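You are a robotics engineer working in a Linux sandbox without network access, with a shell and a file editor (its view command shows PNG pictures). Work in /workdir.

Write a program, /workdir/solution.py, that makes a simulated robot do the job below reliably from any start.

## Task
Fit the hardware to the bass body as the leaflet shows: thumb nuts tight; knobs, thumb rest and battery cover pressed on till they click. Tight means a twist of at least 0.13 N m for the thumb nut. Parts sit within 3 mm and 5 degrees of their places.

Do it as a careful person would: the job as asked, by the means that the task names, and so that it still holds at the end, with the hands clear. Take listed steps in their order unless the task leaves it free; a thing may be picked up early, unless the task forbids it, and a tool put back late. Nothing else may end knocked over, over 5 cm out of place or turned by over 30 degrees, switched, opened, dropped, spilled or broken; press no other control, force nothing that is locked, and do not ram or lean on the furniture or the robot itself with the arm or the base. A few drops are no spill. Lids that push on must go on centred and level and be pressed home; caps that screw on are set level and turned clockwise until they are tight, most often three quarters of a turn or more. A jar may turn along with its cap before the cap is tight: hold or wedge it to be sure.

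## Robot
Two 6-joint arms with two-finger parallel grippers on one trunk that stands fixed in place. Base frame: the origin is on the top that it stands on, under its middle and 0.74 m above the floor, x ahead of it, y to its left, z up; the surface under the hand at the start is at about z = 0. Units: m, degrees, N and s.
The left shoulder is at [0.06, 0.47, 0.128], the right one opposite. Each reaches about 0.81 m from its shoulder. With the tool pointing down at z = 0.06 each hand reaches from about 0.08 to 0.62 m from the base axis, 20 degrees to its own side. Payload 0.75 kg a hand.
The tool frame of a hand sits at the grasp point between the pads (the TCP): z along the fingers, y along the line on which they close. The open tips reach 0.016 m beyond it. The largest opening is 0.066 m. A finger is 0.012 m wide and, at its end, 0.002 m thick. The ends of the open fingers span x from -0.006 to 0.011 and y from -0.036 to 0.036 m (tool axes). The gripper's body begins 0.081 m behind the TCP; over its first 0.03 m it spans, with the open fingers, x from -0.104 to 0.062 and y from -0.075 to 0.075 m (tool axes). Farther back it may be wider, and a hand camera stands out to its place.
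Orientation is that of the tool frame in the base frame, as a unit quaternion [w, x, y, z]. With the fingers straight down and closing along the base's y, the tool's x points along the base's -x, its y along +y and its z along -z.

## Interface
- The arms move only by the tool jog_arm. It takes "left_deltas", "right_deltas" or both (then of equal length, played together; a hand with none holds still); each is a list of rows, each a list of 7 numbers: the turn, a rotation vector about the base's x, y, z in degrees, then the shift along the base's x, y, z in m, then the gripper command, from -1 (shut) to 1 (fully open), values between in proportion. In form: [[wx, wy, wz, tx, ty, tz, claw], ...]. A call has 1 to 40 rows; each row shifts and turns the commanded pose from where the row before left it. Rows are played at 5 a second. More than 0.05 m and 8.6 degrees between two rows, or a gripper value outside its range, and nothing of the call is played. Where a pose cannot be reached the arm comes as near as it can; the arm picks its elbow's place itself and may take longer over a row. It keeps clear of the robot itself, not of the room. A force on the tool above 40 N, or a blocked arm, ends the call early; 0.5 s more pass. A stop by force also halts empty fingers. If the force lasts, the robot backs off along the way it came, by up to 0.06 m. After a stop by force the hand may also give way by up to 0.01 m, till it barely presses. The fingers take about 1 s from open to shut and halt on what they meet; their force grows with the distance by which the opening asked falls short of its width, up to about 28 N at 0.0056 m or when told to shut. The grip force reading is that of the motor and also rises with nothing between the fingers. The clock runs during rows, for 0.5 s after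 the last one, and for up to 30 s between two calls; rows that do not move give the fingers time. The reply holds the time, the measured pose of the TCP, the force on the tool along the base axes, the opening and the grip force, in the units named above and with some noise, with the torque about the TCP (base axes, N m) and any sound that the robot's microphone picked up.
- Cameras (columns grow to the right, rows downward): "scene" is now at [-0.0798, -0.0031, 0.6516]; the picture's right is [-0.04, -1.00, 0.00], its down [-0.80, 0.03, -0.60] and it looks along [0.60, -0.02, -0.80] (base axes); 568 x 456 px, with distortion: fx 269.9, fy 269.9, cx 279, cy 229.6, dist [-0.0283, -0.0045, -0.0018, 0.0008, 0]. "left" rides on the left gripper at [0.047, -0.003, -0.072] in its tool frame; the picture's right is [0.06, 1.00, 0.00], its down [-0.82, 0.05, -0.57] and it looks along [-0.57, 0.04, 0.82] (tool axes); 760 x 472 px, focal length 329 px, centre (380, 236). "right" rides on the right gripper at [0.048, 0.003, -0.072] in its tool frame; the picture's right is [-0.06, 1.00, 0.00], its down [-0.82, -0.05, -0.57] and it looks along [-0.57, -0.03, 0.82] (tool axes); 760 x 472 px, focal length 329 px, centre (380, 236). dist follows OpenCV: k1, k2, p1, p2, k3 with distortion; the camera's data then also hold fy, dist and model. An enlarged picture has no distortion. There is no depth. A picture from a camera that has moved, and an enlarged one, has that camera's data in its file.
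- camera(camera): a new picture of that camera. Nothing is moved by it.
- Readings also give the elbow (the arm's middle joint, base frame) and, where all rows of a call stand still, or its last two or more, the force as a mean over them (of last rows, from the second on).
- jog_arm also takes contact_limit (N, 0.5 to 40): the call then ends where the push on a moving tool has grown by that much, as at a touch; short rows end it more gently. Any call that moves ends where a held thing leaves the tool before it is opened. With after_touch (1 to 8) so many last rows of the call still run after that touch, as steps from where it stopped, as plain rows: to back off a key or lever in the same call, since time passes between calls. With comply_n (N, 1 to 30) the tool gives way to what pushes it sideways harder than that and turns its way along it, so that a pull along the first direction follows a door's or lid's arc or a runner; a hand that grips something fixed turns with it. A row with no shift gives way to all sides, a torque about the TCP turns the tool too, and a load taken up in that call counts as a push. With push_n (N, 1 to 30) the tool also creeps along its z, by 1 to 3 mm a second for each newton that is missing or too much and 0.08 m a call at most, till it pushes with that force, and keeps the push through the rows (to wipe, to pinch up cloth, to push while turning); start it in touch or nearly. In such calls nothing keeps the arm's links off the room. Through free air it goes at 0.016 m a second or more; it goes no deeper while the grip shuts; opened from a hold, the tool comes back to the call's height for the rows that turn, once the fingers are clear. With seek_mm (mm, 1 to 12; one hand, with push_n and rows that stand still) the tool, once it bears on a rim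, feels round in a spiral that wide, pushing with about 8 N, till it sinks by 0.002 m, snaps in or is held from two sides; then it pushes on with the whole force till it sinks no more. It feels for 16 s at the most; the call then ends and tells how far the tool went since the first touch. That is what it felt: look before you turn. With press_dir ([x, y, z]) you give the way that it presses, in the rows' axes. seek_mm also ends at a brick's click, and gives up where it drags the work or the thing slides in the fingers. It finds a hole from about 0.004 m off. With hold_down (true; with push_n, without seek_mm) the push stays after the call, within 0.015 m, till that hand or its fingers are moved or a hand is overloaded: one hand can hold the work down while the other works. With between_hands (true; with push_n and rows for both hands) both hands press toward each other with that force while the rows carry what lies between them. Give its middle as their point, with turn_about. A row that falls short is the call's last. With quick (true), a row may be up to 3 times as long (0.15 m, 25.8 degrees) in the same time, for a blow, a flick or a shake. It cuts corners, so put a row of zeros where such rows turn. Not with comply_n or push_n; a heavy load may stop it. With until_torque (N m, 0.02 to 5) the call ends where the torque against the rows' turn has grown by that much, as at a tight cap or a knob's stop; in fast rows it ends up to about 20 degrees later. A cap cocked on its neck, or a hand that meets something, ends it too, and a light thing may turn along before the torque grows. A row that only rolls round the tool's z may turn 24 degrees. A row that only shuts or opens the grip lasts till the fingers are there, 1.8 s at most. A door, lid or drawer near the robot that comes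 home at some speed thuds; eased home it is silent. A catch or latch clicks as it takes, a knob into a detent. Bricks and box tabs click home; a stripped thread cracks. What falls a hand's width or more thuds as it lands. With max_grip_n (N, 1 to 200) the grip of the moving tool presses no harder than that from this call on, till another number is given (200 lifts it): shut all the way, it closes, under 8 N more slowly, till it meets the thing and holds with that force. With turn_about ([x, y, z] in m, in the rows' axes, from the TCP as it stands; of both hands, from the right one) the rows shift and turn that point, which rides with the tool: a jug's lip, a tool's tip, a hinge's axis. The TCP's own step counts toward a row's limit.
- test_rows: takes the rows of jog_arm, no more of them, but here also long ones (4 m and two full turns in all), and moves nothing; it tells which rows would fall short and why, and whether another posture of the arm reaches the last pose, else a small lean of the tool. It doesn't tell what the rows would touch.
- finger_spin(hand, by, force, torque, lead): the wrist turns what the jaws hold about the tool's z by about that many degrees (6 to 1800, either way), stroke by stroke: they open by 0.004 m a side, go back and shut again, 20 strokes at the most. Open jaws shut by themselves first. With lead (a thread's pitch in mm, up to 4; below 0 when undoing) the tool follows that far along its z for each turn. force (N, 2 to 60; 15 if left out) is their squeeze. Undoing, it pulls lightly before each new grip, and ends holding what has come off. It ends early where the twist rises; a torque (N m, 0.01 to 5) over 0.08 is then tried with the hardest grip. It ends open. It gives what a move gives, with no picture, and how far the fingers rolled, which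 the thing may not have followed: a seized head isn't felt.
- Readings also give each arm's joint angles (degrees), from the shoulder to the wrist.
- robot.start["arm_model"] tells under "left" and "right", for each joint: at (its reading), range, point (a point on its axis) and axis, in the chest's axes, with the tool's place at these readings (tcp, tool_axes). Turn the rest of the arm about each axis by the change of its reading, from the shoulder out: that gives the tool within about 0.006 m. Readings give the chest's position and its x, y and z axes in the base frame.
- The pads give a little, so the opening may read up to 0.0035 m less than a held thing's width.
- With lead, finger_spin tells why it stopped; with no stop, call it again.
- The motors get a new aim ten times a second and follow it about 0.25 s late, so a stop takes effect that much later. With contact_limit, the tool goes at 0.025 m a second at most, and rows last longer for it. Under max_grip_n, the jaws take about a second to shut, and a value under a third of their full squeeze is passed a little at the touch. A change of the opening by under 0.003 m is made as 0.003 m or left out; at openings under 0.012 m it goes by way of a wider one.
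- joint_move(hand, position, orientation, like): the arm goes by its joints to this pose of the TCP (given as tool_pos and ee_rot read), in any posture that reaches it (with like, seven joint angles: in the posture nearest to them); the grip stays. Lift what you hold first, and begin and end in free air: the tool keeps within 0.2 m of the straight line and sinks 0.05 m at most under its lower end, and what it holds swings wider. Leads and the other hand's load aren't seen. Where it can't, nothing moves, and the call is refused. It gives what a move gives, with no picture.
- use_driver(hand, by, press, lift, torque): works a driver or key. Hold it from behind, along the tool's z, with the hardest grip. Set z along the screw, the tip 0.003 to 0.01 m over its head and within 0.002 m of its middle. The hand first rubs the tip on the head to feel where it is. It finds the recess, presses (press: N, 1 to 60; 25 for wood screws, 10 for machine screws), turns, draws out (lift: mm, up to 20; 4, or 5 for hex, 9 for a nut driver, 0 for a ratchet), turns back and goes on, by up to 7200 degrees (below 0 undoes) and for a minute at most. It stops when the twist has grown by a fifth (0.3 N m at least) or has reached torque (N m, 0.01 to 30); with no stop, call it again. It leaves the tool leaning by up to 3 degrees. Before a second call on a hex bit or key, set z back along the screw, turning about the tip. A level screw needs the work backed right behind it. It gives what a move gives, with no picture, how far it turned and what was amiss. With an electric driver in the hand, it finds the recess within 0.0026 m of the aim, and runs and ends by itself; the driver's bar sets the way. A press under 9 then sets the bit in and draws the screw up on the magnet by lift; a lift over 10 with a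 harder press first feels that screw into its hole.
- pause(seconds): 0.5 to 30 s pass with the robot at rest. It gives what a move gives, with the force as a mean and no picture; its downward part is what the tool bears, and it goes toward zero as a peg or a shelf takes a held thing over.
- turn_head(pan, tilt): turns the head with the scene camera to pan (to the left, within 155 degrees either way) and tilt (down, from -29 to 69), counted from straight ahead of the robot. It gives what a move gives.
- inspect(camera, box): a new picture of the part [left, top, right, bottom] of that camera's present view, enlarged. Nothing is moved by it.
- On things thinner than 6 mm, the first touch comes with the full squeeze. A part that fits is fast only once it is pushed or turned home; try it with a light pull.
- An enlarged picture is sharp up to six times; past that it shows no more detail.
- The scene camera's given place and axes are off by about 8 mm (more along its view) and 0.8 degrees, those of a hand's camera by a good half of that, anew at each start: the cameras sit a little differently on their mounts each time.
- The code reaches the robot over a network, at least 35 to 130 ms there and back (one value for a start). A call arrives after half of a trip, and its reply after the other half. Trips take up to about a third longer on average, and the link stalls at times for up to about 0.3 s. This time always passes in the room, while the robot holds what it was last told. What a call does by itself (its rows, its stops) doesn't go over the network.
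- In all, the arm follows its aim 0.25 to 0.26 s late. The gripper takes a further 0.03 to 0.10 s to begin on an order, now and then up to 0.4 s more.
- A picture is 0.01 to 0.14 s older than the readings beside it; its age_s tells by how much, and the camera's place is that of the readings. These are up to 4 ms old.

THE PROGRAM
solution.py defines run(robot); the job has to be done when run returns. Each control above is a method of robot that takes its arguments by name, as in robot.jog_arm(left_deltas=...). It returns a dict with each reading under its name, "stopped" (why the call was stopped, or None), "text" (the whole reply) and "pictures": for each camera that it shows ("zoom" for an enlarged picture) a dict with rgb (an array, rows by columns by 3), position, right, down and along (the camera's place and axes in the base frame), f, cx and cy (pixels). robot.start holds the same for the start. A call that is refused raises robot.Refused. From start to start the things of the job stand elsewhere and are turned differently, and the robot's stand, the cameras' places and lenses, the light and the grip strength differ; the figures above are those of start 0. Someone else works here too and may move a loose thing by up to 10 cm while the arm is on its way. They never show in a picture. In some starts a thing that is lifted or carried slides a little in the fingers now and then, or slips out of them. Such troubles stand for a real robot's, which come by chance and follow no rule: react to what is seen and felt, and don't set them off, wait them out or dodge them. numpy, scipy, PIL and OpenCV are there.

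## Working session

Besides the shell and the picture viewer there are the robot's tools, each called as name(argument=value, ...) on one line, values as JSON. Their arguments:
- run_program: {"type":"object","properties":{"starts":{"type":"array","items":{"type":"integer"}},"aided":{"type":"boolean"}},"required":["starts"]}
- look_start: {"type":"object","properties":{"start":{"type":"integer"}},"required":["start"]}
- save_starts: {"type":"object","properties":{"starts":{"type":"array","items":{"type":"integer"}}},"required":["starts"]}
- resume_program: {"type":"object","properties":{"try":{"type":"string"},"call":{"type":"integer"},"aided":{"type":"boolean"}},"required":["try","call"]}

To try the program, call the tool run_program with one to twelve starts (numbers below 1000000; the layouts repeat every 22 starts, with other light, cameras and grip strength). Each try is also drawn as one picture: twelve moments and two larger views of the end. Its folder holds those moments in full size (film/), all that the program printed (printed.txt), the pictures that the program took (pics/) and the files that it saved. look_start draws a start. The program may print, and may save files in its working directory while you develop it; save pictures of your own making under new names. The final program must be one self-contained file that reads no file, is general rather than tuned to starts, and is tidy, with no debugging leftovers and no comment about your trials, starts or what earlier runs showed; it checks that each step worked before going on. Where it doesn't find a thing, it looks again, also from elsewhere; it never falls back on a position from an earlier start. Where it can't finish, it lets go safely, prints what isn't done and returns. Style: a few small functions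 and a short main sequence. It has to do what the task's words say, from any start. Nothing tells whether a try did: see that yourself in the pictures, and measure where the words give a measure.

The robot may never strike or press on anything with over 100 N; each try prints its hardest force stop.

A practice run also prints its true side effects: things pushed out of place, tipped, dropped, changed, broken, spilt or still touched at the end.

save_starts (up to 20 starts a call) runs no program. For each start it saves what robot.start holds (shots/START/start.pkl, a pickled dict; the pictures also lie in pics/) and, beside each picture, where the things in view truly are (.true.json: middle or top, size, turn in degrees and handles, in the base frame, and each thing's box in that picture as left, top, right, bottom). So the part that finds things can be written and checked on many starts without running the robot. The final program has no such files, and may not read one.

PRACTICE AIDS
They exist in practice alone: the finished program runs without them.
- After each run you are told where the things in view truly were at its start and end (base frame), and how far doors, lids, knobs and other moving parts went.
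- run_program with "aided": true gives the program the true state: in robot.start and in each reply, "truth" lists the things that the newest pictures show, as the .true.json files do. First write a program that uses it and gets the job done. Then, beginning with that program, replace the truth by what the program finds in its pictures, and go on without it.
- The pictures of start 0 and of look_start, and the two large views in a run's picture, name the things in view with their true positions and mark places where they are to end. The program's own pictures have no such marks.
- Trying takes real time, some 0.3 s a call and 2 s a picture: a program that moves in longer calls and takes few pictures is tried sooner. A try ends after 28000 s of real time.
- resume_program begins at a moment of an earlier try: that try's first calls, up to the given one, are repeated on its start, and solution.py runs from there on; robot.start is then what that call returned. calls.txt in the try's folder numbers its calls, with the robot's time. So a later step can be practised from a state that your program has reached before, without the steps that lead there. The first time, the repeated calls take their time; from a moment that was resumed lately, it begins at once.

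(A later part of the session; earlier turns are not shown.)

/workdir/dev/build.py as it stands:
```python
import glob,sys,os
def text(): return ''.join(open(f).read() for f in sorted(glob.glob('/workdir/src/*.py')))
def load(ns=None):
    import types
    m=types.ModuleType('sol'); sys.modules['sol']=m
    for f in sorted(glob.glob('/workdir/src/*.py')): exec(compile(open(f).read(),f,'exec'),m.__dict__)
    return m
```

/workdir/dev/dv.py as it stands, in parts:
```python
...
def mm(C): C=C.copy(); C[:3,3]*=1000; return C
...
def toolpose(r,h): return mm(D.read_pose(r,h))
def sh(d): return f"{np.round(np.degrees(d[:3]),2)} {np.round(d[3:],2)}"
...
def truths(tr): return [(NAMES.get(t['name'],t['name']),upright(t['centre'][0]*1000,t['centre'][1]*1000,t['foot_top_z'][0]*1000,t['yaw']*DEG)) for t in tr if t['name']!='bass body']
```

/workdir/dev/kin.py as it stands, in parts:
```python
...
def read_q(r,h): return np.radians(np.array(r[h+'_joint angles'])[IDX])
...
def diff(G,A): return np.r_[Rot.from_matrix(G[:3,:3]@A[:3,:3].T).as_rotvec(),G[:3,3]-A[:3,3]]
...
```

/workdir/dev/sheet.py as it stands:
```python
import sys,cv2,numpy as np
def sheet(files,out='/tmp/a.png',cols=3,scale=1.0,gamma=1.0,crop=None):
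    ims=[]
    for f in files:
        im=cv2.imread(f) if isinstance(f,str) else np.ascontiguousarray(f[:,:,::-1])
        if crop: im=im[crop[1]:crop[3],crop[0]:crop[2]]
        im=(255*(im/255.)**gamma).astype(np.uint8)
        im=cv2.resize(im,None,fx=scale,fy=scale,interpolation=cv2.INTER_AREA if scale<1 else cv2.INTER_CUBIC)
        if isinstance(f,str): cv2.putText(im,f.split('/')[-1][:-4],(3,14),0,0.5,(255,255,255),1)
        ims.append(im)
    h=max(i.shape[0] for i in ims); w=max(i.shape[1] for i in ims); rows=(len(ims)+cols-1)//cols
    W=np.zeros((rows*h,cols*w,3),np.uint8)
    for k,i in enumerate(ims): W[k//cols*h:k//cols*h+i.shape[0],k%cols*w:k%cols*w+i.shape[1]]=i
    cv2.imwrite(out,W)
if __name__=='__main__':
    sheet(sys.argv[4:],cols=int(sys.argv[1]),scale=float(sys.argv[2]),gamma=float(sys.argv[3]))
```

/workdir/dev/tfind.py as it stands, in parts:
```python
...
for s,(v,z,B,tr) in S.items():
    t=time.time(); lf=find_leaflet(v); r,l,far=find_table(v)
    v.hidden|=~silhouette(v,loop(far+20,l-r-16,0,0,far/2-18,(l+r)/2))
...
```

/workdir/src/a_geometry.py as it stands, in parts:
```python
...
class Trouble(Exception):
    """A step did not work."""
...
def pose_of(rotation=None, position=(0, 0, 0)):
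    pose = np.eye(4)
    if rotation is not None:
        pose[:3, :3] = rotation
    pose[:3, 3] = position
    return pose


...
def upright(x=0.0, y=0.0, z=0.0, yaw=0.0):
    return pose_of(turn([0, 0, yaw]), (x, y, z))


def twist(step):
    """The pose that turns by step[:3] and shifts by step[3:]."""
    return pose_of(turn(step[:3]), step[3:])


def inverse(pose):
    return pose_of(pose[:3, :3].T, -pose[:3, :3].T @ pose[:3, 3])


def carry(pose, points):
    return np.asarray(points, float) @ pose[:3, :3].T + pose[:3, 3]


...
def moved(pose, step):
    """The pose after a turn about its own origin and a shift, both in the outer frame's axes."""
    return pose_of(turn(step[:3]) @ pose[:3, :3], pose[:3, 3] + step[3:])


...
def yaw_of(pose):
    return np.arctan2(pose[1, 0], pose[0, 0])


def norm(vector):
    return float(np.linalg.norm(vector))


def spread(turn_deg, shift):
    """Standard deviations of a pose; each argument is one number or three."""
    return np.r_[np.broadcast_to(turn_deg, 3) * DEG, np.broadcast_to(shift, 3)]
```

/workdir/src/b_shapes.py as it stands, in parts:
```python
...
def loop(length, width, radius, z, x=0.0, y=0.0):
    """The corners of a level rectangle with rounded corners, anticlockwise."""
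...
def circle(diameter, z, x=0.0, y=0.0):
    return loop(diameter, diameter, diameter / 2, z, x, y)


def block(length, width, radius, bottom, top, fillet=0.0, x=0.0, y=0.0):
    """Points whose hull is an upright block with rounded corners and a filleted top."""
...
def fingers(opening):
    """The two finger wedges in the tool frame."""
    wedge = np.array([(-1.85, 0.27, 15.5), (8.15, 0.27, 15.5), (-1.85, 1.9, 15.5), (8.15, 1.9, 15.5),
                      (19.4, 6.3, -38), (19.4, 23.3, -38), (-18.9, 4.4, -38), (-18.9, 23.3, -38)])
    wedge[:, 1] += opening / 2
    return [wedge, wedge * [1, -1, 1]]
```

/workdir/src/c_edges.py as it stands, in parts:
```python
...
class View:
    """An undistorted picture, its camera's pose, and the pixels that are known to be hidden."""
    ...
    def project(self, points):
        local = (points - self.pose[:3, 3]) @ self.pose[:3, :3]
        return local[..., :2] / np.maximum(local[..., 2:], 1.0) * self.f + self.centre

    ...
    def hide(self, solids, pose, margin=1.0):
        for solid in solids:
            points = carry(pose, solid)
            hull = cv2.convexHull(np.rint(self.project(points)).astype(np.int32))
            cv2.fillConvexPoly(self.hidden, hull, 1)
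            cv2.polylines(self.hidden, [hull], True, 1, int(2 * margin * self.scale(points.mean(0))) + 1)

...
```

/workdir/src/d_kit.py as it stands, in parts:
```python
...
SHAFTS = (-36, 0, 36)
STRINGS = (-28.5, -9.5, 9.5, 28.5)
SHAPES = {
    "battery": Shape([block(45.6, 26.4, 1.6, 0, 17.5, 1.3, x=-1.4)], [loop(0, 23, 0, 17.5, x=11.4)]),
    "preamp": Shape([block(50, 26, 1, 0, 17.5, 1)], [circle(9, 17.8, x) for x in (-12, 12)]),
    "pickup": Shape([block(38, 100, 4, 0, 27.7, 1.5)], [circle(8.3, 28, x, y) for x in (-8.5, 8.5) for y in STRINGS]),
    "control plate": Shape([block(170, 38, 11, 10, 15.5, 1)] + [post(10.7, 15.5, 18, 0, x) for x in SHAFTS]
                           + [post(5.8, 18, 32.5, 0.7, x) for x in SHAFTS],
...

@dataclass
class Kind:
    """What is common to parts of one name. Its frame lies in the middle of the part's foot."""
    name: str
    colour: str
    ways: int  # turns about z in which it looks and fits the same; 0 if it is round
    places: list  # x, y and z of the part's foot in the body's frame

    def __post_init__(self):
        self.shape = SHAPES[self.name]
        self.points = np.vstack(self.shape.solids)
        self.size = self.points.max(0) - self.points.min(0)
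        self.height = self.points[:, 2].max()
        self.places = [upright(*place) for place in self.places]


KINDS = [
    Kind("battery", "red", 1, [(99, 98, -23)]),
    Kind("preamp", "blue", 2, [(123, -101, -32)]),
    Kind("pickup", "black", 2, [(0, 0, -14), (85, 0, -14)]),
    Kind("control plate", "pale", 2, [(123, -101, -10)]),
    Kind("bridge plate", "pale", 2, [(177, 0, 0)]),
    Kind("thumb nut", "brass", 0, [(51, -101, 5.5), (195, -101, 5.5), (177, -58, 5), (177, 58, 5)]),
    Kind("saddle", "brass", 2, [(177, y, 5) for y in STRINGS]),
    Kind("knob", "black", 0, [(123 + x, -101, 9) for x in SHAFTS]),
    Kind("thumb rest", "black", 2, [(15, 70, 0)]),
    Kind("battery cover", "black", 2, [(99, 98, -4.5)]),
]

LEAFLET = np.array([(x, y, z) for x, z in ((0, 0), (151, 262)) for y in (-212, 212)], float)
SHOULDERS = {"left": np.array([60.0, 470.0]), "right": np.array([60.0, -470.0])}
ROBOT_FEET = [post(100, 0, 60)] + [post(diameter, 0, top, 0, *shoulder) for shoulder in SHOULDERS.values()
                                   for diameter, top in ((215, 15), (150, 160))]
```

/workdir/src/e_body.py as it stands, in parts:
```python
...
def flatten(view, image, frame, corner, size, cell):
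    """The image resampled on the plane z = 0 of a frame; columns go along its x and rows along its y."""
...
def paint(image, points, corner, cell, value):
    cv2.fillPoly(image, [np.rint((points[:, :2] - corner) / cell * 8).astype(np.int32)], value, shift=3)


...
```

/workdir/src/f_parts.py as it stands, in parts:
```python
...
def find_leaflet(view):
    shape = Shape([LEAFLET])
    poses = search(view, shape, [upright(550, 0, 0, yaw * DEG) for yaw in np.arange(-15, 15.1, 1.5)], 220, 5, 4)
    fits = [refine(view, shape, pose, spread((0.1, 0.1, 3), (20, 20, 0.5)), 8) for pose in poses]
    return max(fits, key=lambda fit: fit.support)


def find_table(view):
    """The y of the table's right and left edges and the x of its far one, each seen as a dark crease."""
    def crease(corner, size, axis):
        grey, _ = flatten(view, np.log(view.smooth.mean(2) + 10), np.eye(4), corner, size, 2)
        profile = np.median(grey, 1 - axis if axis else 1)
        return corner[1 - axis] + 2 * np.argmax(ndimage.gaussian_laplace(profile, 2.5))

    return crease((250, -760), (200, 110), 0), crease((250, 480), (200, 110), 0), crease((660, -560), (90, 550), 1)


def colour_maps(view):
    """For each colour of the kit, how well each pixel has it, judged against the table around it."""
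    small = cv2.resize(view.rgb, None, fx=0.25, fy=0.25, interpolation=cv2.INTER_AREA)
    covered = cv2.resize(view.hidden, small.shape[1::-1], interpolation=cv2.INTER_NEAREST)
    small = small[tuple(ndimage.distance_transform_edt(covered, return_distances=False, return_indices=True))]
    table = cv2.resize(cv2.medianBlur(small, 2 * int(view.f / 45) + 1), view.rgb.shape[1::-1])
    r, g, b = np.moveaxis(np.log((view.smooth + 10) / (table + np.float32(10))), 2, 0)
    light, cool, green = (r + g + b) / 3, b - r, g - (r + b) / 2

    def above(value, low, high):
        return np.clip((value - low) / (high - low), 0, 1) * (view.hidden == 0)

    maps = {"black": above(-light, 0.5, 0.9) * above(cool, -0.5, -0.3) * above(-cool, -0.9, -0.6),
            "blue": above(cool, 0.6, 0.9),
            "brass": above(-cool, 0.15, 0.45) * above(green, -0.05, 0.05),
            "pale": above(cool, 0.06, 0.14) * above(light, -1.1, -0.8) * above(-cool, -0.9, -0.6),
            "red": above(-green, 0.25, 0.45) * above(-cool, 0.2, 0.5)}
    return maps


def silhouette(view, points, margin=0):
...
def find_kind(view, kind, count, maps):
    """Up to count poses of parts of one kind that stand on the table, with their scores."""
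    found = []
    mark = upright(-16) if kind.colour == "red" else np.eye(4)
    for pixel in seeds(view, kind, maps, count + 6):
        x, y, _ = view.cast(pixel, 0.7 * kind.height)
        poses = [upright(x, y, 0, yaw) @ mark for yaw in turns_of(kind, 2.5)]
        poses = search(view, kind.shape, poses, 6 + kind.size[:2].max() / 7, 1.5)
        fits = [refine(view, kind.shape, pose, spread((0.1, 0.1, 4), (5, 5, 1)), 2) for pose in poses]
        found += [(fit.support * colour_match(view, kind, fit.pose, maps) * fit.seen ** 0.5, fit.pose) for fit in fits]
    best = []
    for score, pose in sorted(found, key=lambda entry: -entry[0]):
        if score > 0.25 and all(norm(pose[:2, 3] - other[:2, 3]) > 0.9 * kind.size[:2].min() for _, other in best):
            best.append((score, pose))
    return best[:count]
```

```bash
cd /workdir && python3 - <<'E'
import sys; sys.path.insert(0,'/workdir/dev')
from dv import *
L=pickle.load(open('runs/006_start22/log.pkl','rb')); st=L[0][2]
r=L[5][2]; print({k:v for k,v in r.items() if k not in('text','pictures','truth')}); print(r['text'][:900])
for h in('left','right'):
    K=D.Kin(st,h); G=np.array([gap(mm(K.fk(D.read_q(r,h))),toolpose(r,h)) for n,k,r in L if h+'_tool_pos' in r]); print(h,len(G),sh(G.mean(0)),sh(G.std(0)))
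    a=np.array([np.r_[D.read_q(r,h)/DEG,toolpose(r,h)[:3,3]] for n,k,r in L if h+'_tool_pos' in r]); print(np.round(np.median(np.abs(np.diff(a,axis=0)),0),3))
np.set_printoptions(precision=5); print(st['arm_model']['right']['point'],st['arm_model']['right']['at'],st['arm_model']['right']['tcp'],st['chest position'])
print({k:v for k,v in st['pictures']['left'].items() if k!='rgb'})
E
python3 dev/sheet.py 3 1.0 0.5 runs/008_start2/pics/039_zoom.png runs/008_start2/pics/041_zoom.png runs/008_start2/pics/044_zoom.png
```

```text
{'stopped': None, 'time': 7.8, 'left_tool_pos': [0.365, 0.0313, 0.121], 'left_ee_rot': [-0.004, 0.105, 0.994, -0.028], 'left_contact_force': [-2.6, 4.7, -3.0], 'left_ft_torque': [-0.13, -0.15, -0.01], 'left_grip_width': 0.0659, 'left_gripper_force': 0.0, 'left_joint angles': [54.3, 36.9, 0.0, 55.4, 2.5, 85.7, 42.0], 'left_elbow': [0.1928, 0.285, 0.3321], 'right_tool_pos': [0.3034, -0.3999, 0.2221], 'right_ee_rot': [-0.004, 0.0, 1.0, 0.003], 'right_contact_force': [4.5, 1.9, 1.6], 'right_ft_torque': [-0.01, -0.13, 0.01], 'right_grip_width': 0.0659, 'right_gripper_force': 0.2, 'right_joint angles': [15.7, -19.7, 0.0, 111.4, 0.5, 88.8, 15.6], 'right_elbow': [0.0169, -0.4819, 0.431], "left joints allow a turn about the tool's z of": [210.0, -130.0], 'chest position': [0.0, 0.0001, 0.1281], 'chest axes': [[1.0, 0.0, 0.0], [0.0, 1.0, 0.0], [0.0, 0.0, 1.0]], 'head pan, tilt': [-7.4, 52.6]}
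time: 7.8
left_tool_pos: [0.365, 0.0313, 0.121]
left_ee_rot: [-0.004, 0.105, 0.994, -0.028]
left_contact_force: [-2.6, 4.7, -3.0]
left_ft_torque: [-0.13, -0.15, -0.01]
left_grip_width: 0.0659
left_gripper_force: 0.0
left_joint angles: [54.3, 36.9, 0.0, 55.4, 2.5, 85.7, 42.0]
left_elbow: [0.1928, 0.285, 0.3321]
right_tool_pos: [0.3034, -0.3999, 0.2221]
right_ee_rot: [-0.004, 0.0, 1.0, 0.003]
right_contact_force: [4.5, 1.9, 1.6]
right_ft_torque: [-0.01, -0.13, 0.01]
right_grip_width: 0.0659
right_gripper_force: 0.2
right_joint angles: [15.7, -19.7, 0.0, 111.4, 0.5, 88.8, 15.6]
right_elbow: [0.0169, -0.4819, 0.431]
left joints allow a turn about the tool's z of: [210.0, -130.0]
chest position: [0.0, 0.0001, 0.1281]
chest axes: [[1.0, 0.0, 0.0], [0.0, 1.0, 0.0], [0.0, 0.0, 1.0]]
head pan, tilt: [-7.4, 52.6]
left 368 [ 0.01  0.01 -0.  ] [-0.01  0.07  0.06] [0.06 0.06 0.05] [0.28 0.25 0.33]
[0.  0.  0.  0.  0.1 0.  0.4 0.3 0.2]
right 368 [-0.    0.04 -0.04] [0.05 0.13 0.09] [0.06 0.04 0.05] [0.06 0.1  0.11]
[0. 0. 0. 0. 0. 0. 0. 0. 0.]
[[0.06, -0.47, -0.048], [0.06, -0.47, 0.0], [0.06, -0.47, 0.0], [0.158, -0.342, 0.26], [0.2787, -0.1843, 0.2835], [0.339, -0.1055, 0.2953], [0.3381, -0.1065, 0.1906]] [52.57, 20.57, 0.0, 62.67, 0.04, 97.52, 52.48] [0.3374, -0.1075, 0.0956] [0.0, 0.0001, 0.1281]
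{'position': array([0.2791, 0.1323, 0.2954]), 'right': array([-0.062 ,  0.998 ,  0.0092]), 'down': array([0.8209, 0.0457, 0.5693]), 'along': array([ 0.5677,  0.0428, -0.822 ]), 'f': 329.3, 'cx': 380.0, 'cy': 236.0, 'age_s': 0.041}
```

View /tmp/a.png

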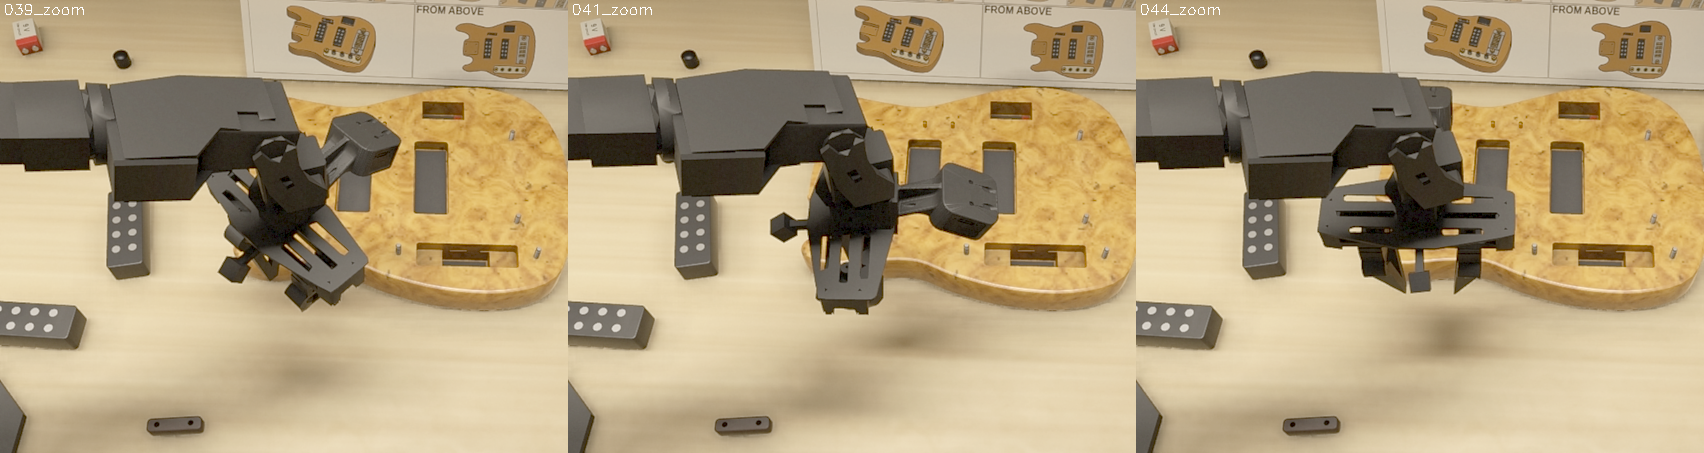

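```bash
cd /workdir && python3 - <<'E'
s=open('src/f_parts.py').read()
a=s.index('def find_table'); b=s.index('def colour_maps')
s=s[:a]+'''def find_table(view):
    """The y of the table's right and left edges and the x of its far one, each seen as a dark crease."""
    def crease(corner, size, axis):
        grey, shown = flatten(view, np.log(view.smooth.mean(2) + 10), np.eye(4), corner, size, 2)
        dip = ndimage.gaussian_filter1d(grey, 2.5, axis=1 - axis, order=2)
        dip *= ndimage.minimum_filter(shown, 15)
        return corner[axis] + 2 * np.argmax(np.clip(dip, -0.01, 0.01).mean(axis))

    return crease((250, -760), (200, 110), 1), crease((250, 480), (200, 110), 1), crease((660, -560), (90, 550), 0)


'''+s[b:]
s=s.replace("6 + kind.size[:2].max() / 7, 1.5)","6 + kind.size[:2].max() / 4, 1.5)")
open('src/f_parts.py','w').write(s)
s=open('dev/tfind.py').read()
s=s.replace("r,l,far=find_table(v)","v.hide([LEAFLET],lf.pose,3); r,l,far=find_table(v)")
open('dev/tfind.py','w').write(s)
s=open('src/d_kit.py').read()
a=s.index('@dataclass\nclass Kind'); b=s.index('LEAFLET =')
s=s[:a]+'''@dataclass
class Kind:
    """What is common to parts of one name. Their frame lies in the middle of their foot."""
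    name: str
    colour: str
    ways: int  # turns about z in which it looks and fits the same; 0 if it is round
    places: list  # x, y and z of its foot in the body's frame
    travel: float  # how far above its place it first meets the body
    tips: float  # height of the fingertips above its foot
    sink: float = 0.5  # how far it may slide home by itself when the fingers can follow no farther
    fixing: str = "lay"

    def __post_init__(self):
        self.shape = SHAPES[self.name]
        self.points = np.vstack(self.shape.solids)
        self.size = self.points.max(0) - self.points.min(0)
        self.height = self.points[:, 2].max()
        self.places = [upright(*place) for place in self.places]
        self.turns = np.array([upright(yaw=2 * np.pi * i / (self.ways or 12)) for i in range(self.ways or 12)])


KINDS = [
    Kind("battery", "red", 1, [(99, 98, -23)], 23, 11, 14),
    Kind("preamp", "blue", 2, [(123, -101, -32)], 32, 11, 10),
    Kind("pickup", "black", 2, [(0, 0, -14), (85, 0, -14)], 14, 17),
    Kind("control plate", "pale", 2, [(123, -101, -10)], 16, 9, 3),
    Kind("bridge plate", "pale", 2, [(177, 0, 0)], 13, 3),
    Kind("thumb nut", "brass", 0, [(51, -101, 5.5), (195, -101, 5.5), (177, -58, 5), (177, 58, 5)], 10.5, 9,
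         fixing="screw"),
    Kind("saddle", "brass", 2, [(177, y, 5) for y in STRINGS], 7, 9),
    Kind("knob", "black", 0, [(123 + x, -101, 9) for x in SHAFTS], 13.5, 6, fixing="click"),
    Kind("thumb rest", "black", 2, [(15, 70, 0)], 8, 5, fixing="click"),
    Kind("battery cover", "black", 2, [(99, 98, -4.5)], 4.5, 6.5, fixing="click"),
]


@dataclass(eq=False)
class Part:
    kind: Kind
    pose: np.ndarray
    place: np.ndarray = None  # where in the body's frame it has been fitted


'''+s[b:]
open('src/d_kit.py','w').write(s)
E
cat > src/g_arm.py <<'E'


# ---------------------------------------------------------------- the arms

UPPER_ARM, FOREARM, WRIST_TO_TCP, SHOULDER_HEIGHT = np.array([60.0, 0.0, 300.0]), 300.0, 200.0, 128.0
JOINT_LOW = np.array([-170, -100, 19, -120, 15, -170]) * DEG
JOINT_HIGH = np.array([170, 68.5, 170, 120, 122, 170]) * DEG
FULL_OPENING = 66.0
TIPS = np.array([3.2, 0.0, 15.5])
FINGERS_DOWN = np.diag([-1.0, 1.0, -1.0, 1.0])


def about(axis, angles):
    """Rotation matrices about the y axis (1) or the z axis (2), for any number of angles."""
    i, j = (2, 0) if axis == 1 else (0, 1)
    matrices = np.zeros(np.shape(angles) + (3, 3))
    matrices[..., axis, axis] = 1
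    matrices[..., i, i] = matrices[..., j, j] = np.cos(angles)
    matrices[..., j, i], matrices[..., i, j] = np.sin(angles), -np.sin(angles)
    return matrices


def forward(shoulder, joints):
    """The tool's pose, and the places of the upper arm's bend, the elbow and the wrist."""
    q = np.moveaxis(joints, -1, 0)
    upper = about(2, q[0]) @ about(1, q[1])
    fore = upper @ about(1, q[2])
    hand = fore @ about(2, q[3]) @ about(1, q[4]) @ about(2, q[5])
    elbow = shoulder + upper @ UPPER_ARM
    wrist = elbow + FOREARM * fore[..., 2]
    pose = np.zeros(hand.shape[:-2] + (4, 4))
    pose[..., :3, :3], pose[..., :3, 3], pose[..., 3, 3] = hand, wrist + WRIST_TO_TCP * hand[..., 2], 1
    return pose, (shoulder + UPPER_ARM[2] * upper[..., 2], elbow, wrist)


def solve_joints(shoulder, poses):
    """Elbow-up joint angles for tool poses; a pose that is too far gets a straight arm."""
    x, y, z = np.moveaxis(poses[..., :3, 3] - WRIST_TO_TCP * poses[..., :3, 2] - shoulder, -1, 0)
    upper, bend = norm(UPPER_ARM), np.arctan2(UPPER_ARM[0], UPPER_ARM[2])
    fold = np.arccos(np.clip((x * x + y * y + z * z - upper ** 2 - FOREARM ** 2) / (2 * upper * FOREARM), -1, 1))
    waist = np.arctan2(y, x)
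    lift = np.arctan2(np.hypot(x, y), z) - np.arctan2(FOREARM * np.sin(fold), upper + FOREARM * np.cos(fold)) - bend
    hand = np.swapaxes(about(2, waist) @ about(1, lift + fold + bend), -1, -2) @ poses[..., :3, :3]
    return np.stack([waist, lift, fold + bend, np.arctan2(hand[..., 1, 2], hand[..., 0, 2]),
                     np.arccos(np.clip(hand[..., 2, 2], -1, 1)), np.arctan2(hand[..., 2, 1], -hand[..., 2, 0])], -1)


def picture_pose(picture):
    axes = Rotation.from_matrix(np.array([picture["right"], picture["down"], picture["along"]]).T)
    return pose_of(axes.as_matrix(), 1000 * np.array(picture["position"]))


class Arm:
    """One arm. Its joints are soft, so it knows how they are read, how they sag and how they stick."""
    SAG = np.array([0, 0, 1.15, 0, -0.55, 0]) * DEG
    STICK = np.array([0.14, 0.72, 0.25, 0.15, 0.05, 0.13]) * DEG
    RUN_UP = np.array([1, 1.5, 3.5, 3, -2, 2]) * DEG

    def __init__(self, robot, hand):
        self.robot, self.hand = robot, hand
        self.signs = np.array([1, 1, 1, 1, 1, 1] if hand == "right" else [-1, 1, 1, -1, 1, -1])
        self.nominal_shoulder = np.r_[SHOULDERS[hand], SHOULDER_HEIGHT]
        self.shoulder, self.offsets = self.nominal_shoulder, np.zeros(6)
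        self.take_reading(robot.start)
        self.mount = inverse(forward(self.shoulder, self.read)[0]) @ picture_pose(robot.start["pictures"][hand])
        self.eye = self.mount
        self.slack, self.claw = np.zeros(6), FULL_OPENING
        self.held, self.grip = None, None

    def take_reading(self, reply):
        self.reply, self.opening = reply, 1000 * reply[self.hand + "_grip_width"]
        self.read = np.delete(reply[self.hand + "_joint angles"], 2) * DEG * self.signs
        rotation = Rotation.from_quat(np.roll(reply[self.hand + "_ee_rot"], -1)).as_matrix()
        self.sharpen(pose_of(rotation, 1000 * np.array(reply[self.hand + "_tool_pos"])), 0.07, 0.04)

    def sharpen(self, pose, turn_deg, joint_deg):
        """Improves the rounded joint angles with a reading of the tool's pose."""
        poses = forward(self.nominal_shoulder, self.read + np.vstack([np.zeros(6), 1e-4 * np.eye(6)]))[0]
        rates = np.array([gap(other, poses[0]) / 1e-4 / spread(turn_deg, 0.1) for other in poses[1:]])
        self.read = self.read + np.linalg.solve(rates @ rates.T + np.eye(6) / (joint_deg * DEG) ** 2,
                                                rates @ (gap(pose, poses[0]) / spread(turn_deg, 0.1)))

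    @property
    def joints(self):
        return self.read + self.offsets

    @property
    def tool(self):
        return forward(self.shoulder, self.joints)[0]

    def solve(self, poses):
        return solve_joints(self.shoulder, poses)

    def room_to_move(self, joints):
        """The least angle that is left to a joint's limit, as commanded or in truth."""
        both = np.stack([joints, joints - self.offsets - self.SAG])
        return np.minimum(both - JOINT_LOW, JOINT_HIGH - both).min((0, -1))

    def call(self, control, **arguments):
        try:
            self.take_reading(getattr(self.robot, control)(**arguments))
        except self.robot.Refused as refusal:
            raise Trouble(f"{control} was refused: {refusal}") from refusal
        return self.reply

    def play(self, steps, **options):
        """Plays steps of the commanded pose and returns why they were stopped, if they were."""
        claw = float(np.clip(2 * self.claw / FULL_OPENING - 1, -1, 1))
        rows = [[*(step[:3] / DEG).tolist(), *(step[3:] / 1000).tolist(), claw] for step in steps]
        for first in range(0, len(rows), 40):
            reply = self.call("jog_arm", **{self.hand + "_deltas": rows[first:first + 40]}, **options)
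            if reply["stopped"]:
                return reply["stopped"]
        return None

    def follow(self, path, **options):
        """Moves through joint angles, one per row, allowing for the play in each joint."""
        aims, slack, last = [self.joints + self.slack * self.STICK], self.slack, self.joints
        for joints in path:
            slack = np.clip(slack + (joints - last) / self.STICK * 4, -1, 1)
            aims.append(joints + slack * self.STICK)
            last = joints
        poses = forward(self.nominal_shoulder, np.array(aims) - self.offsets - self.SAG)[0]
        self.slack, steps = slack, []
        for before, after in zip(poses, poses[1:]):
            step = gap(after, before)
            count = int(max(norm(step[:3]) / (8.4 * DEG), norm(step[3:]) / 48)) + 1
            steps += [step / count] * count
        return self.play(steps + [np.zeros(6)], **options)

    def glide(self, goal, pace=8, **options):
        """Moves the tool along a straight line by about pace mm a row, easing in at the end."""
        start = self.tool
        step = gap(goal, start)
        shares = eased(max(norm(step[3:]) / pace, norm(step[:3]) / (4 * DEG)))
        return self.follow(self.solve(np.array([moved(start, share * step) for share in shares])), **options)

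    def settle(self, goal, within, tries=5):
        """Runs up to the goal from one side again and again till the tool stands over it within so many mm."""
        joints = self.solve(goal)
        run_up = self.RUN_UP * [1, 1, np.clip((joints[2] - JOINT_LOW[2]) / self.RUN_UP[2], 0.3, 1), 1, 1, 1]
        for _ in range(tries):
            away = [self.joints + share * (joints - run_up - self.joints) for share in (0.5, 1, 1)]
            stopped = self.follow(away + [joints - (1 - share) * run_up for share in eased(3)])
            miss = gap(goal, self.tool)
            if stopped or (norm(miss[3:5]) < within and abs(miss[5]) < 2.5 and norm(miss[:3]) < within * DEG):
                break
        return miss

    def set_opening(self, opening, **options):
        self.claw = min(opening, FULL_OPENING)
        self.play(np.zeros((1, 6)), **options)

    def look(self, around=None, zoom=1.0):
        """A view from the hand's camera with the fingers marked as hidden; enlarged around a point if asked."""
        if zoom == 1:
            picture = self.robot.camera(camera=self.hand)["pictures"][self.hand]
        else:
            plain = View(self.robot.start["pictures"][self.hand], self.tool @ self.eye)
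            picture = enlarge(self.robot, self.hand, plain.project(around), plain.rgb.shape, zoom)
        self.sharpen(picture_pose(picture) @ inverse(self.mount), 0.01, 0.3)
        view = View(picture, self.tool @ self.eye)
        view.hide(fingers(self.opening) + knuckles(self.opening), self.tool, 0.4)
        return view


def eased(rows):
    """Shares of a way, one per row, that start gently and end slowly."""
    time = np.linspace(0, 1, int(1.5 * rows) + 3)[1:]
    return 1 - (1 - time) ** 2 * (1 + 2 * time)


def enlarge(robot, camera, pixel, shape, zoom):
    size = np.array(shape[1::-1])
    half = size / zoom / 2
    middle = np.clip(pixel, half, size - half)
    box = [int(edge) for edge in np.r_[middle - half, middle + half]]
    return robot.inspect(camera=camera, box=box)["pictures"]["zoom"]
E
cat >> src/b_shapes.py <<'E'


def knuckles(opening):
    """The thick upper parts of the fingers in the tool frame."""
    knuckle = np.array([(x, y + opening / 2, z) for x, z in ((20, -36), (-19, -36), (32, -47), (-26, -55), (30, -58))
                        for y in (4.5, 26)])
    return [knuckle, knuckle * [1, -1, 1]]
E
python3 - <<'E'
import sys; sys.path.insert(0,'/workdir/dev')
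from dv import *
class R: pass
L=pickle.load(open('runs/004_start4/log.pkl','rb')); rb=R(); rb.start=L[0][2]
for h in('left','right'):
    a=Arm(rb,h); G=[]
    for n,k,r in L:
        if h+'_tool_pos' in r:
            q=np.delete(r[h+'_joint angles'],2)*DEG*a.signs; P=forward(a.shoulder,q)[0]; G.append(np.r_[gap(P,toolpose(r,h)),np.abs(a.solve(P)-q).max()])
    G=np.array(G); print(h,sh(G[:,:6].mean(0)),sh(G[:,:6].std(0)),G[:,6].max(),a.mount[:3,3])
E
python3 dev/tfind.py | cut -c1-200 | grep -E "BAD|MISS|^2[38]|^31"
```

```text
left [ 0.01  0.02 -0.05] [ 0.3  -0.26 -0.21] [0.07 0.06 0.08] [0.3  0.26 0.31] 9.992007221626409e-16 [ 48.24  -3.47 -71.82]
right [0.02 0.01 0.06] [ 0.25  0.11 -0.2 ] [0.04 0.07 0.07] [0.25 0.26 0.29] 7.771561172376096e-16 [ 47.57   3.9  -71.  ]
23 25 -652 550 750  piup 94,92 cote 71 brte 82 prmp 94 bary 79 baer 55 thst 66/40 knob 95,95,95/31 thut 57,56,54,51/34 sale 85,81,75,73
28 18 -652 550 700  piup 93,92 cote 58 brte 69 prmp 92 bary 75 baer 63 thst 83 knob 94,93,93 thut 61,60,57,57/33 sale 88,74,68,59
31 20 -600 600 700  piup 97,71 cote 66 brte 82 prmp 92 bary 77 baer 90/49 thst 88/48 knob 98,98,98 thut 72,70,65,65/34 sale 88,86,65,43
```

```bash
cd /workdir && sed -i 's/np.array(\[60.0, 0.0, 300.0\]), 300.0, 200.0, 128.0/np.array([59.55, 0.0, 300.0]), 300.0, 200.0, 128.0/' src/g_arm.py && cat > src/h_plan.py <<'E'


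# ---------------------------------------------------------------- planning

def lattice(*ranges, pitch):
    """Points that fill a box, its faces included."""
    return np.array(list(product(*[np.linspace(low, high, int(np.ceil((high - low) / pitch)) + 1)
                                   for low, high in ranges])))


HAND_POINTS = np.vstack([lattice((-30, 30), (-76, 76), (-125, -80), pitch=30),
                         lattice((-104, -45), (-23, 23), (-150, -80), pitch=30),
                         lattice((38, 62), (-12, 12), (-90, -60), pitch=30),
                         lattice((-30, 30), (-30, 30), (-230, -150), pitch=60)])
LINK_POINTS = np.array([(35, 0, 0), (-35, 0, 0), (0, 35, 0), (0, -35, 0), (0, 0, -35)])


def finger_points(opening):
    return np.vstack([wedge[:4] + share * (wedge[[6, 4, 7, 5]] - wedge[:4])
                      for wedge in fingers(opening) for share in (0, 0.1, 0.2, 0.35, 0.6)] + knuckles(opening))


def foot_points(kind, margin=0.0):
    """Points that fill the part's plan at the height of its foot."""
    low, high = kind.points.min(0) - margin, kind.points.max(0) + margin
    return lattice((low[0], high[0]), (low[1], high[1]), (0, 0), pitch=5)


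class Relief:
    """The height of all that the arms must keep clear of, seen from above."""
    CORNER, CELL, SHAPE = np.array([-400.0, -900.0]), 1.5, (1200, 900)

    def __init__(self, table, leaflet, body, parts):
        self.height = np.full(self.SHAPE, 1000, np.float32)
        right, left, far = table
        self.lay(loop(far + 385, 885 - right, 0, 0, (far - 415) / 2, (915 + right) / 2), 0)
        self.lay(loop(2000, 400, 0, 0, 0, left + 195), 2)
        self.lay(carry(body, np.c_[BODY_RIM, np.zeros(len(BODY_RIM))]), BODY_TOP)
        for patch in BODY_SLOPES:
            self.lay(carry(body, patch), BODY_TOP - 1, lower=True)
        for rim, depth in POCKETS:
            self.lay(carry(body, rim), BODY_TOP - depth, lower=True)
        for stud in STUDS:
            self.add(carry(body, stud), 1)
        for solid in ROBOT_FEET + [block(150, 80, 20, 0, 900, x=-35)]:
            self.add(solid, 5)
        for x in range(0, 200, 8):
            self.add(carry(leaflet, block(8, 424, 0, 0, min((x + 8) * 262 / 151, 262), x=x + 4)), 8)
        for part in parts:
            for solid in part.kind.shape.solids:
                self.add(carry(part.pose, solid), 3 if part.place is None else 0.3)

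    def lay(self, points, height, lower=False):
        mask = np.zeros(self.SHAPE, np.uint8)
        paint(mask, points, self.CORNER, self.CELL, 1)
        self.height[(mask > 0) & ((self.height > height) | (not lower))] = height

    def add(self, solid, margin):
        plan = solid[:, None, :2] + margin * circle(2, 0)[:, :2]
        hull = cv2.convexHull(plan.reshape(-1, 2).astype(np.float32))[:, 0]
        low = np.clip(np.floor((hull.min(0) - self.CORNER) / self.CELL).astype(int), 0, None)
        high = np.ceil((hull.max(0) - self.CORNER) / self.CELL).astype(int) + 1
        window = self.height[low[1]:high[1], low[0]:high[0]]
        mask = np.zeros(window.shape, np.uint8)
        if mask.size:
            paint(mask, hull, self.CORNER + low * self.CELL, self.CELL, 1)
            np.maximum(window, mask * np.float32(solid[:, 2].max()), out=window)

    def under(self, points):
        cells = np.rint((points[..., :2] - self.CORNER) / self.CELL).astype(int)
        return self.height[np.clip(cells[..., 1], 0, self.SHAPE[0] - 1), np.clip(cells[..., 0], 0, self.SHAPE[1] - 1)]

    def above(self, poses, points):
        """For each pose, the least height of its points over the relief."""
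        points = points @ np.swapaxes(poses[..., :3, :3], -1, -2) + poses[..., None, :3, 3]
        return (points[..., 2] - self.under(points)).min(-1)

    def clearance(self, arm, joints, load):
        """The least height over the relief of the arm's links, its hand, and the points of a load."""
        tool, (bend, elbow, wrist) = forward(arm.shoulder, joints)
        links = np.stack([bend, elbow, wrist, (2 * elbow + wrist) / 3, (elbow + 2 * wrist) / 3], -2)
        links = (links[..., None, :] + LINK_POINTS).reshape(links.shape[:-2] + (-1, 3))
        return np.minimum.reduce([(links[..., 2] - self.under(links)).min(-1), self.above(tool, HAND_POINTS) - 6,
                                  self.above(tool, load)])


@dataclass
class Grasp:
    tool: np.ndarray  # in the part's frame
    width: float
    lean: float

    @property
    def approach_opening(self):
        return min(self.width + 16, FULL_OPENING)


def tool_at(tips, yaw, lean, centre=TIPS):
    """The pose of a tool that points down, leans about its closing axis and has its tips at a point."""
    return upright(*tips, yaw) @ twist(np.r_[0, lean, 0, 0, 0, 0]) @ FINGERS_DOWN @ pose_of(None, -centre)


def grasps_of(kind):
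    centre = TIPS * [kind.fixing != "screw", 1, 1]
    middle = (kind.points.max(0) + kind.points.min(0)) / 2
    sides = [(0, kind.size[1])] if not kind.ways else [(0, kind.size[1]), (np.pi / 2, kind.size[0])]
    return [Grasp(tool_at((*middle[:2], kind.tips), yaw + flip, lean, centre), width, abs(lean))
            for yaw, width in sides if width < 54 for flip in ((0, np.pi) if kind.ways == 1 else (0,))
            for lean in np.array([0, 4, -4, 8, -8, 16, -16, 24, -24, 32, -32, 40, -40]) * DEG]


def backed_off(tool, distance):
    return tool @ upright(z=-distance)


def strain(arm, tools, rise):
    """How awkward it is to work at these tool poses and so many mm above them; infinite if out of reach."""
    joints = arm.solve(np.stack([tools, tools + rise * pose_of(np.zeros((3, 3)), UP) * [1, 1, 1, 1] * [[1], [1], [1], [0]]]))
    cost = (np.maximum(42 - joints[1, ..., 2] / DEG, 0) / 15 + np.maximum(np.abs(joints[0, ..., 5]) / DEG - 90, 0) / 150)
    return np.where(arm.room_to_move(joints).min(0) > 0, cost, np.inf), joints[0]


def rate_grasps(relief, arm, kind, poses, grasps, fitting=False):
    """The cost of each grasp on a part that stands at each pose, and the symmetric pose that gives it."""
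    poses = np.array(poses)[:, None] @ kind.turns
    tools = poses[:, None] @ np.array([grasp.tool for grasp in grasps])[:, None]
    costs, joints = strain(arm, tools, kind.travel + 5 if fitting else 12)
    for index, grasp in enumerate(grasps):
        possible = np.isfinite(costs[:, index])
        opening = grasp.width + 5 if fitting else grasp.approach_opening
        needed = 0.7 - kind.sink if fitting else 0.7
        load = np.vstack([finger_points(opening), finger_points(grasp.width + 2)])
        clear = relief.clearance(arm, joints[:, index][possible], load) > needed
        lean_cost = grasp.lean / DEG / (25 if not fitting else 2 if kind.fixing == "screw" else 7)
        costs[:, index][possible] += np.where(clear, lean_cost, np.inf)
    best = costs.argmin(2)
    return costs.min(2), poses[np.arange(len(poses))[:, None], best]


def relay_spots(relief, kind, centre, radius):
    """Poses around a point at which the part can stand free on the table or on the body."""
    spots = lattice((centre[0] - radius, centre[0] + radius), (centre[1] - radius, centre[1] + radius), pitch=14)
    yaws = np.arange(0, 2 / kind.ways, 1 / 12) * np.pi + centre[2] if kind.ways else [0.0]
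    poses = np.array([upright(x, y, 0, yaw) for yaw in yaws for x, y in spots])
    level = relief.under(poses[:, :3, 3])
    poses[:, 2, 3] = level
    poses = poses[(level == 0) | (level == BODY_TOP)]
    poses = poses[relief.above(poses, foot_points(kind, 7)) >= 0]
    feet = foot_points(kind, 4 if kind.size.max() < 60 else 0) @ np.swapaxes(poses[:, :3, :3], 1, 2)
    borne = (relief.under(feet + poses[:, None, :3, 3]) == poses[:, 2, 3, None]).mean(1)
    return poses[borne >= (1 if kind.size.max() < 60 else 0.8)]


@dataclass
class Leg:
    """One carrying of a part by one arm, either to its place or to a spot from which it is taken again."""
    cost: float
    arm: Arm
    grasp: Grasp
    start: np.ndarray
    goal: np.ndarray
    final: bool


def plan_leg(relief, arms, part, goal, spots, shunned):
    """The first leg of the easiest way to bring the part to its goal, or None."""
    kind, grasps = part.kind, grasps_of(part.kind)
    taking = {arm: rate_grasps(relief, arm, kind, [part.pose], grasps) for arm in arms}
    fitting = {arm: rate_grasps(relief, arm, kind, [goal], grasps, True) for arm in arms}
    for arm in arms:
        taking[arm][0][0] += [2.0 * shunned.count((arm.hand, index)) for index in range(len(grasps))]
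    legs = [Leg(taking[arm][0][0, i] + fitting[arm][0][0, i], arm, grasp, taking[arm][1][0, i], fitting[arm][1][0, i], True)
            for arm in arms for i, grasp in enumerate(grasps)]
    best = min(legs, key=lambda leg: leg.cost)
    if best.cost > RELAY_COST + min(t[0].min() for t in taking.values()) + min(f[0].min() for f in fitting.values()):
        spots = spots()
        for giver, taker in product(arms, arms) if len(spots) else ():
            first = [i for i in np.argsort(taking[giver][0][0])[:5] if np.isfinite(taking[giver][0][0, i])]
            second = [i for i in np.argsort(fitting[taker][0][0])[:5] if np.isfinite(fitting[taker][0][0, i])]
            if not first or not second:
                continue
            lay, laid = rate_grasps(relief, giver, kind, spots, [grasps[i] for i in first])
            lay += taking[giver][0][0, first]
            again = rate_grasps(relief, taker, kind, spots, [grasps[i] for i in second])[0] + fitting[taker][0][0, second]
            total = RELAY_COST + lay.min(1) + again.min(1) + np.linalg.norm(spots[:, :2, 3] - goal[:2, 3], axis=1) / 2000
            spot = total.argmin()
            i = lay[spot].argmin()
            if total[spot] < best.cost:
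                best = Leg(total[spot], giver, grasps[first[i]], taking[giver][1][0, first[i]], laid[spot, i], False)
    return best if np.isfinite(best.cost) else None


RELAY_COST = 1.5


def overhead(arm, tool, rise, pull):
    """Joint angles for a pose above the given one, drawn toward the shoulder by pull mm or as far as needed."""
    inward = np.r_[arm.shoulder[:2] - tool[:2, 3], 0]
    pulls = np.arange(min(pull, max(norm(inward) - 300, 0)), 300, 10)
    joints = arm.solve(np.array([moved(tool, np.r_[0, 0, 0, rise * UP + way * inward / norm(inward)]) for way in pulls]))
    return joints[np.argmax(joints[:, 2] > 28 * DEG)]


def joint_path(arm, stations):
    """Joint angles, one per row, that lead through the stations."""
    path = []
    for before, after in zip(stations, stations[1:]):
        way = norm(gap(forward(arm.shoulder, after)[0], forward(arm.shoulder, before)[0])[3:])
        rows = int(max(way / 28, np.abs(after - before).max() / (7 * DEG))) + 1
        path += [before + share * (after - before) for share in np.linspace(0, 1, rows + 1)[1:]]
    return np.array(path)


def plan_route(relief, arm, goal, load):
    """The lowest path to a tool pose on which arm and load keep well clear of everything."""
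    ends = [arm.tool, goal]
    first, last = arm.joints, arm.solve(goal)
    lowest = [carry(end, load)[:, 2].min() for end in ends]
    routes = [[first, last]] + [
        [first] + [overhead(arm, end, max(height - low, 0), pull) for end, low in zip(ends, lowest)] + [last]
        for height, pull in ((45, 0), (62, 0), (88, 0), (110, 50), (150, 120), (200, 200))]
    rated = []
    for route in routes:
        path = joint_path(arm, route)
        knots = np.vstack([first, path])
        dense = np.vstack([knots[:-1] + share * np.diff(knots, axis=0) for share in (0.25, 0.5, 0.75, 1)])
        tools = forward(arm.shoulder, dense)[0]
        from_ends = np.min([np.linalg.norm(tools[:, :3, 3] - end[:3, 3], axis=1) for end in ends], 0)
        spare = (relief.clearance(arm, dense, load) - np.minimum(0.5 * from_ends - 3, 16)).min()
        rated.append((min(spare, 0), path))
    spare, path = max(rated, key=lambda entry: entry[0])
    if spare < -12:
        raise Trouble("no clear way for the arm")
    return path
E
python3 - <<'E'
s=open('/workdir/src/h_plan.py').read()
s=s.replace("""    joints = arm.solve(np.stack([tools, tools + rise * pose_of(np.zeros((3, 3)), UP) * [1, 1, 1, 1] * [[1], [1], [1], [0]]]))
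    cost = (np.maximum(42 - joints[1, ..., 2] / DEG, 0) / 15 + np.maximum(np.abs(joints[0, ..., 5]) / DEG - 90, 0) / 150)
""","""    joints = arm.solve(np.stack([tools, upright(z=rise) @ tools]))
    cost = np.maximum(42 - joints[1, ..., 2] / DEG, 0) / 15 + np.maximum(np.abs(joints[0, ..., 5]) / DEG - 90, 0) / 150
""")
open('/workdir/src/h_plan.py','w').write(s)
E
cat > dev/tplan.py <<'E'
from dv import *
class R: pass
rb=R(); rb.start=pickle.load(open('/workdir/shots/0/start.pkl','rb')); arms=[Arm(rb,h) for h in('left','right')]
K={k.name:k for k in KINDS}
if not os.path.exists('/tmp/worlds.pkl'):
    S_=pickle.load(open('/tmp/surv.pkl','rb')); W={}
    for s,(v,z,B,tr) in S_.items():
        lf=find_leaflet(v); v.hide([LEAFLET],lf.pose,3); tb=find_table(v); r,l,far=tb
        v.hidden|=~silhouette(v,loop(far+20,l-r-16,0,0,far/2-18,(l+r)/2)); v.hide(ROBOT_FEET,np.eye(4),5)
        for a,b in zip(BODY_RIM,np.roll(BODY_RIM,1,0)): v.hide([np.array([(*p,z) for p in (a,b) for z in (0,-40)])],B,3)
        cv2.fillPoly(v.hidden,[v.project(carry(B,np.c_[BODY_RIM,0*BODY_RIM[:,0]])).astype(np.int32)],1)
        W[s]=(tb,lf.pose,B,truths(tr)+[('thumb nut',P) for _,P in find_kind(v,K['thumb nut'],4,colour_maps(v))])
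    pickle.dump(W,open('/tmp/worlds.pkl','wb'))
W=pickle.load(open('/tmp/worlds.pkl','rb'))
for s,(tb,lf,B,T) in W.items():
    if sys.argv[1:] and str(s) not in sys.argv[1:]: continue
    parts=[Part(K[n],P) for n,P in T]; msg=''; t=time.time()
    for k in KINDS:
        for place,part in zip(k.places,[p for p in parts if p.kind is k]):
            msg+=' '+k.name[:2]+k.name[-1]+':'
            for it in range(4):
                rel=Relief(tb,lf,B,[p for p in parts if p is not part])
                leg=plan_leg(rel,arms,part,B@place,lambda:relay_spots(rel,k,(280,0,yaw_of(B)),180),[])
                if leg is None: msg+='NONE'; break
                msg+=f"{leg.arm.hand[0].upper()}{leg.grasp.lean/DEG:.0f}"+(f"({leg.cost:.1f})" if leg.cost>3 else '')
                part.pose=leg.goal
                if leg.final: break
            part.pose=B@place; part.place=place
    print(s,round(time.time()-t),msg)
E
python3 dev/tplan.py
```

```text
Traceback (most recent call last):
  File "/workdir/dev/tplan.py", line 23, in <module>
    leg=plan_leg(rel,arms,part,B@place,lambda:relay_spots(rel,k,(280,0,yaw_of(B)),180),[])
  File "/workdir/src/h_plan.py", line 168, in plan_leg
    taking = {arm: rate_grasps(relief, arm, kind, [part.pose], grasps) for arm in arms}
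                   ~~~~~~~~~~~^^^^^^^^^^^^^^^^^^^^^^^^^^^^^^^^^^^^^^^^
  File "/workdir/src/h_plan.py", line 133, in rate_grasps
    clear = relief.clearance(arm, joints[:, index][possible], load) > needed
            ~~~~~~~~~~~~~~~~^^^^^^^^^^^^^^^^^^^^^^^^^^^^^^^^^^^^^^^
  File "/workdir/src/h_plan.py", line 82, in clearance
    links = (links[..., None, :] + LINK_POINTS).reshape(links.shape[:-2] + (-1, 3))
ValueError: cannot reshape array of size 0 into shape (0,newaxis,3)
```

```bash
cd /workdir && python3 - <<'E'
s=open('/workdir/src/h_plan.py').read()
s=s.replace("""        links = (links[..., None, :] + LINK_POINTS).reshape(links.shape[:-2] + (-1, 3))
        return np.minimum.reduce([(links[..., 2] - self.under(links)).min(-1), self""","""        links = links[..., None, :] + LINK_POINTS
        return np.minimum.reduce([(links[..., 2] - self.under(links)).min((-1, -2)), self""")
open('/workdir/src/h_plan.py','w').write(s)
E
python3 dev/tplan.py
```

```text
22 6  bay:L0(3.2)R4 prp:L0R0 pip:L0 pip:L0R0 coe:R0 bre:R0 tht:R0 tht:R0 tht:R0 tht:R0 sae:R0 sae:R0 sae:R0 sae:R0 knb:L0 knb:L0R0 knb:L8R0 tht:L8 bar:NONE
23 6  bay:L0R0 prp:L8R0 pip:L0 pip:L0R0 coe:R0 bre:R0 tht:R0 tht:R0 tht:R0 tht:R0 sae:R0 sae:R0 sae:R0 sae:R0 knb:L0 knb:L0R0 knb:L0R0 tht:L4 bar:L0R0
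24 4  bay:L0(4.2)R8 prp:L0 pip:L0 pip:L0R0 coe:R0 bre:R0 tht:R0 tht:R0 tht:R0 tht:R0 sae:R0 sae:R0 sae:R0 sae:R0 knb:L0 knb:L0 knb:L0R0 tht:L0 bar:L0(4.1)R8
25 6  bay:L0R0 prp:L0R0 pip:L0 pip:L0R0 coe:R0 bre:R0 tht:R8L0 tht:R0 tht:R0 tht:R0 sae:R0 sae:R0 sae:R0 sae:R0 knb:L0 knb:L0R0 knb:L16R0 tht:L4 bar:L0R0
26 4  bay:L0 prp:L0R0 pip:L0 pip:L0 coe:R0 bre:R8 tht:R0 tht:R0 tht:R0 tht:R0L0 sae:R0 sae:R8 sae:R8 sae:R0(3.3)L4 knb:L0R0 knb:L0R0 knb:L0R0 tht:L0 bar:L16L0
27 6  bay:L0R0 prp:L0R0 pip:L0 pip:L0R0 coe:R0 bre:R0 tht:R0 tht:R0 tht:R0 tht:R0 sae:R0 sae:R0 sae:R24(3.7)R0 sae:R0 knb:L8 knb:L0R0 knb:L0R0 tht:L8 bar:L0R0
28 4  bay:L0R0 prp:L0R0 pip:L0 pip:L0 coe:NONE bre:R0 tht:R0 tht:R0 tht:R8R0 tht:R0 sae:R24(3.4)R0 sae:R0 sae:R0 sae:R0 knb:L0 knb:L4 knb:L0R0 tht:L0 bar:L0R0
29 4  bay:L0 prp:L0 pip:L0 pip:L0 coe:R0L0 bre:R0 tht:R0L0 tht:R0L0 tht:R0 tht:R0 sae:R24(3.8)L0 sae:R0 sae:R0 sae:R0 knb:L0 knb:L8 knb:L0 tht:L0 bar:L0
30 3  bay:L0 prp:L4R0 pip:L0 pip:L0 coe:R0 bre:R0 tht:R0 tht:R0 tht:R0 tht:R0L0 sae:R0 sae:R0 sae:R4 sae:R8 knb:L8R0 knb:L0R0 knb:L0R0 tht:L0 bar:L0
31 4  bay:L0R4 prp:L24(3.4)R0 pip:L0 pip:L0 coe:R16R0 bre:R0 tht:R0 tht:R0 tht:R0 tht:R0 sae:R0 sae:R0 sae:R0 sae:R0 knb:L0 knb:L0 knb:L0 tht:L0 bar:L8
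32 3  bay:L0(3.7)R8 prp:L0 pip:L0 pip:L0 coe:R0 bre:R0 tht:R0 tht:R0 tht:R0 tht:R0 sae:R0 sae:R0 sae:R0 sae:R0 knb:L0 knb:L0 knb:L0R0 tht:L0 bar:L24(5.5)R8
33 6  bay:L8 prp:L0R0 pip:L0 pip:L0 coe:R0 bre:R0L0 tht:R0 tht:R0 tht:R24(4.4)R0 tht:R0L0 sae:R8 sae:R0L4 sae:R0L0 sae:R0L0 knb:L0R0 knb:L0R0 knb:L32(4.4)R0 tht:L0 bar:L0
```

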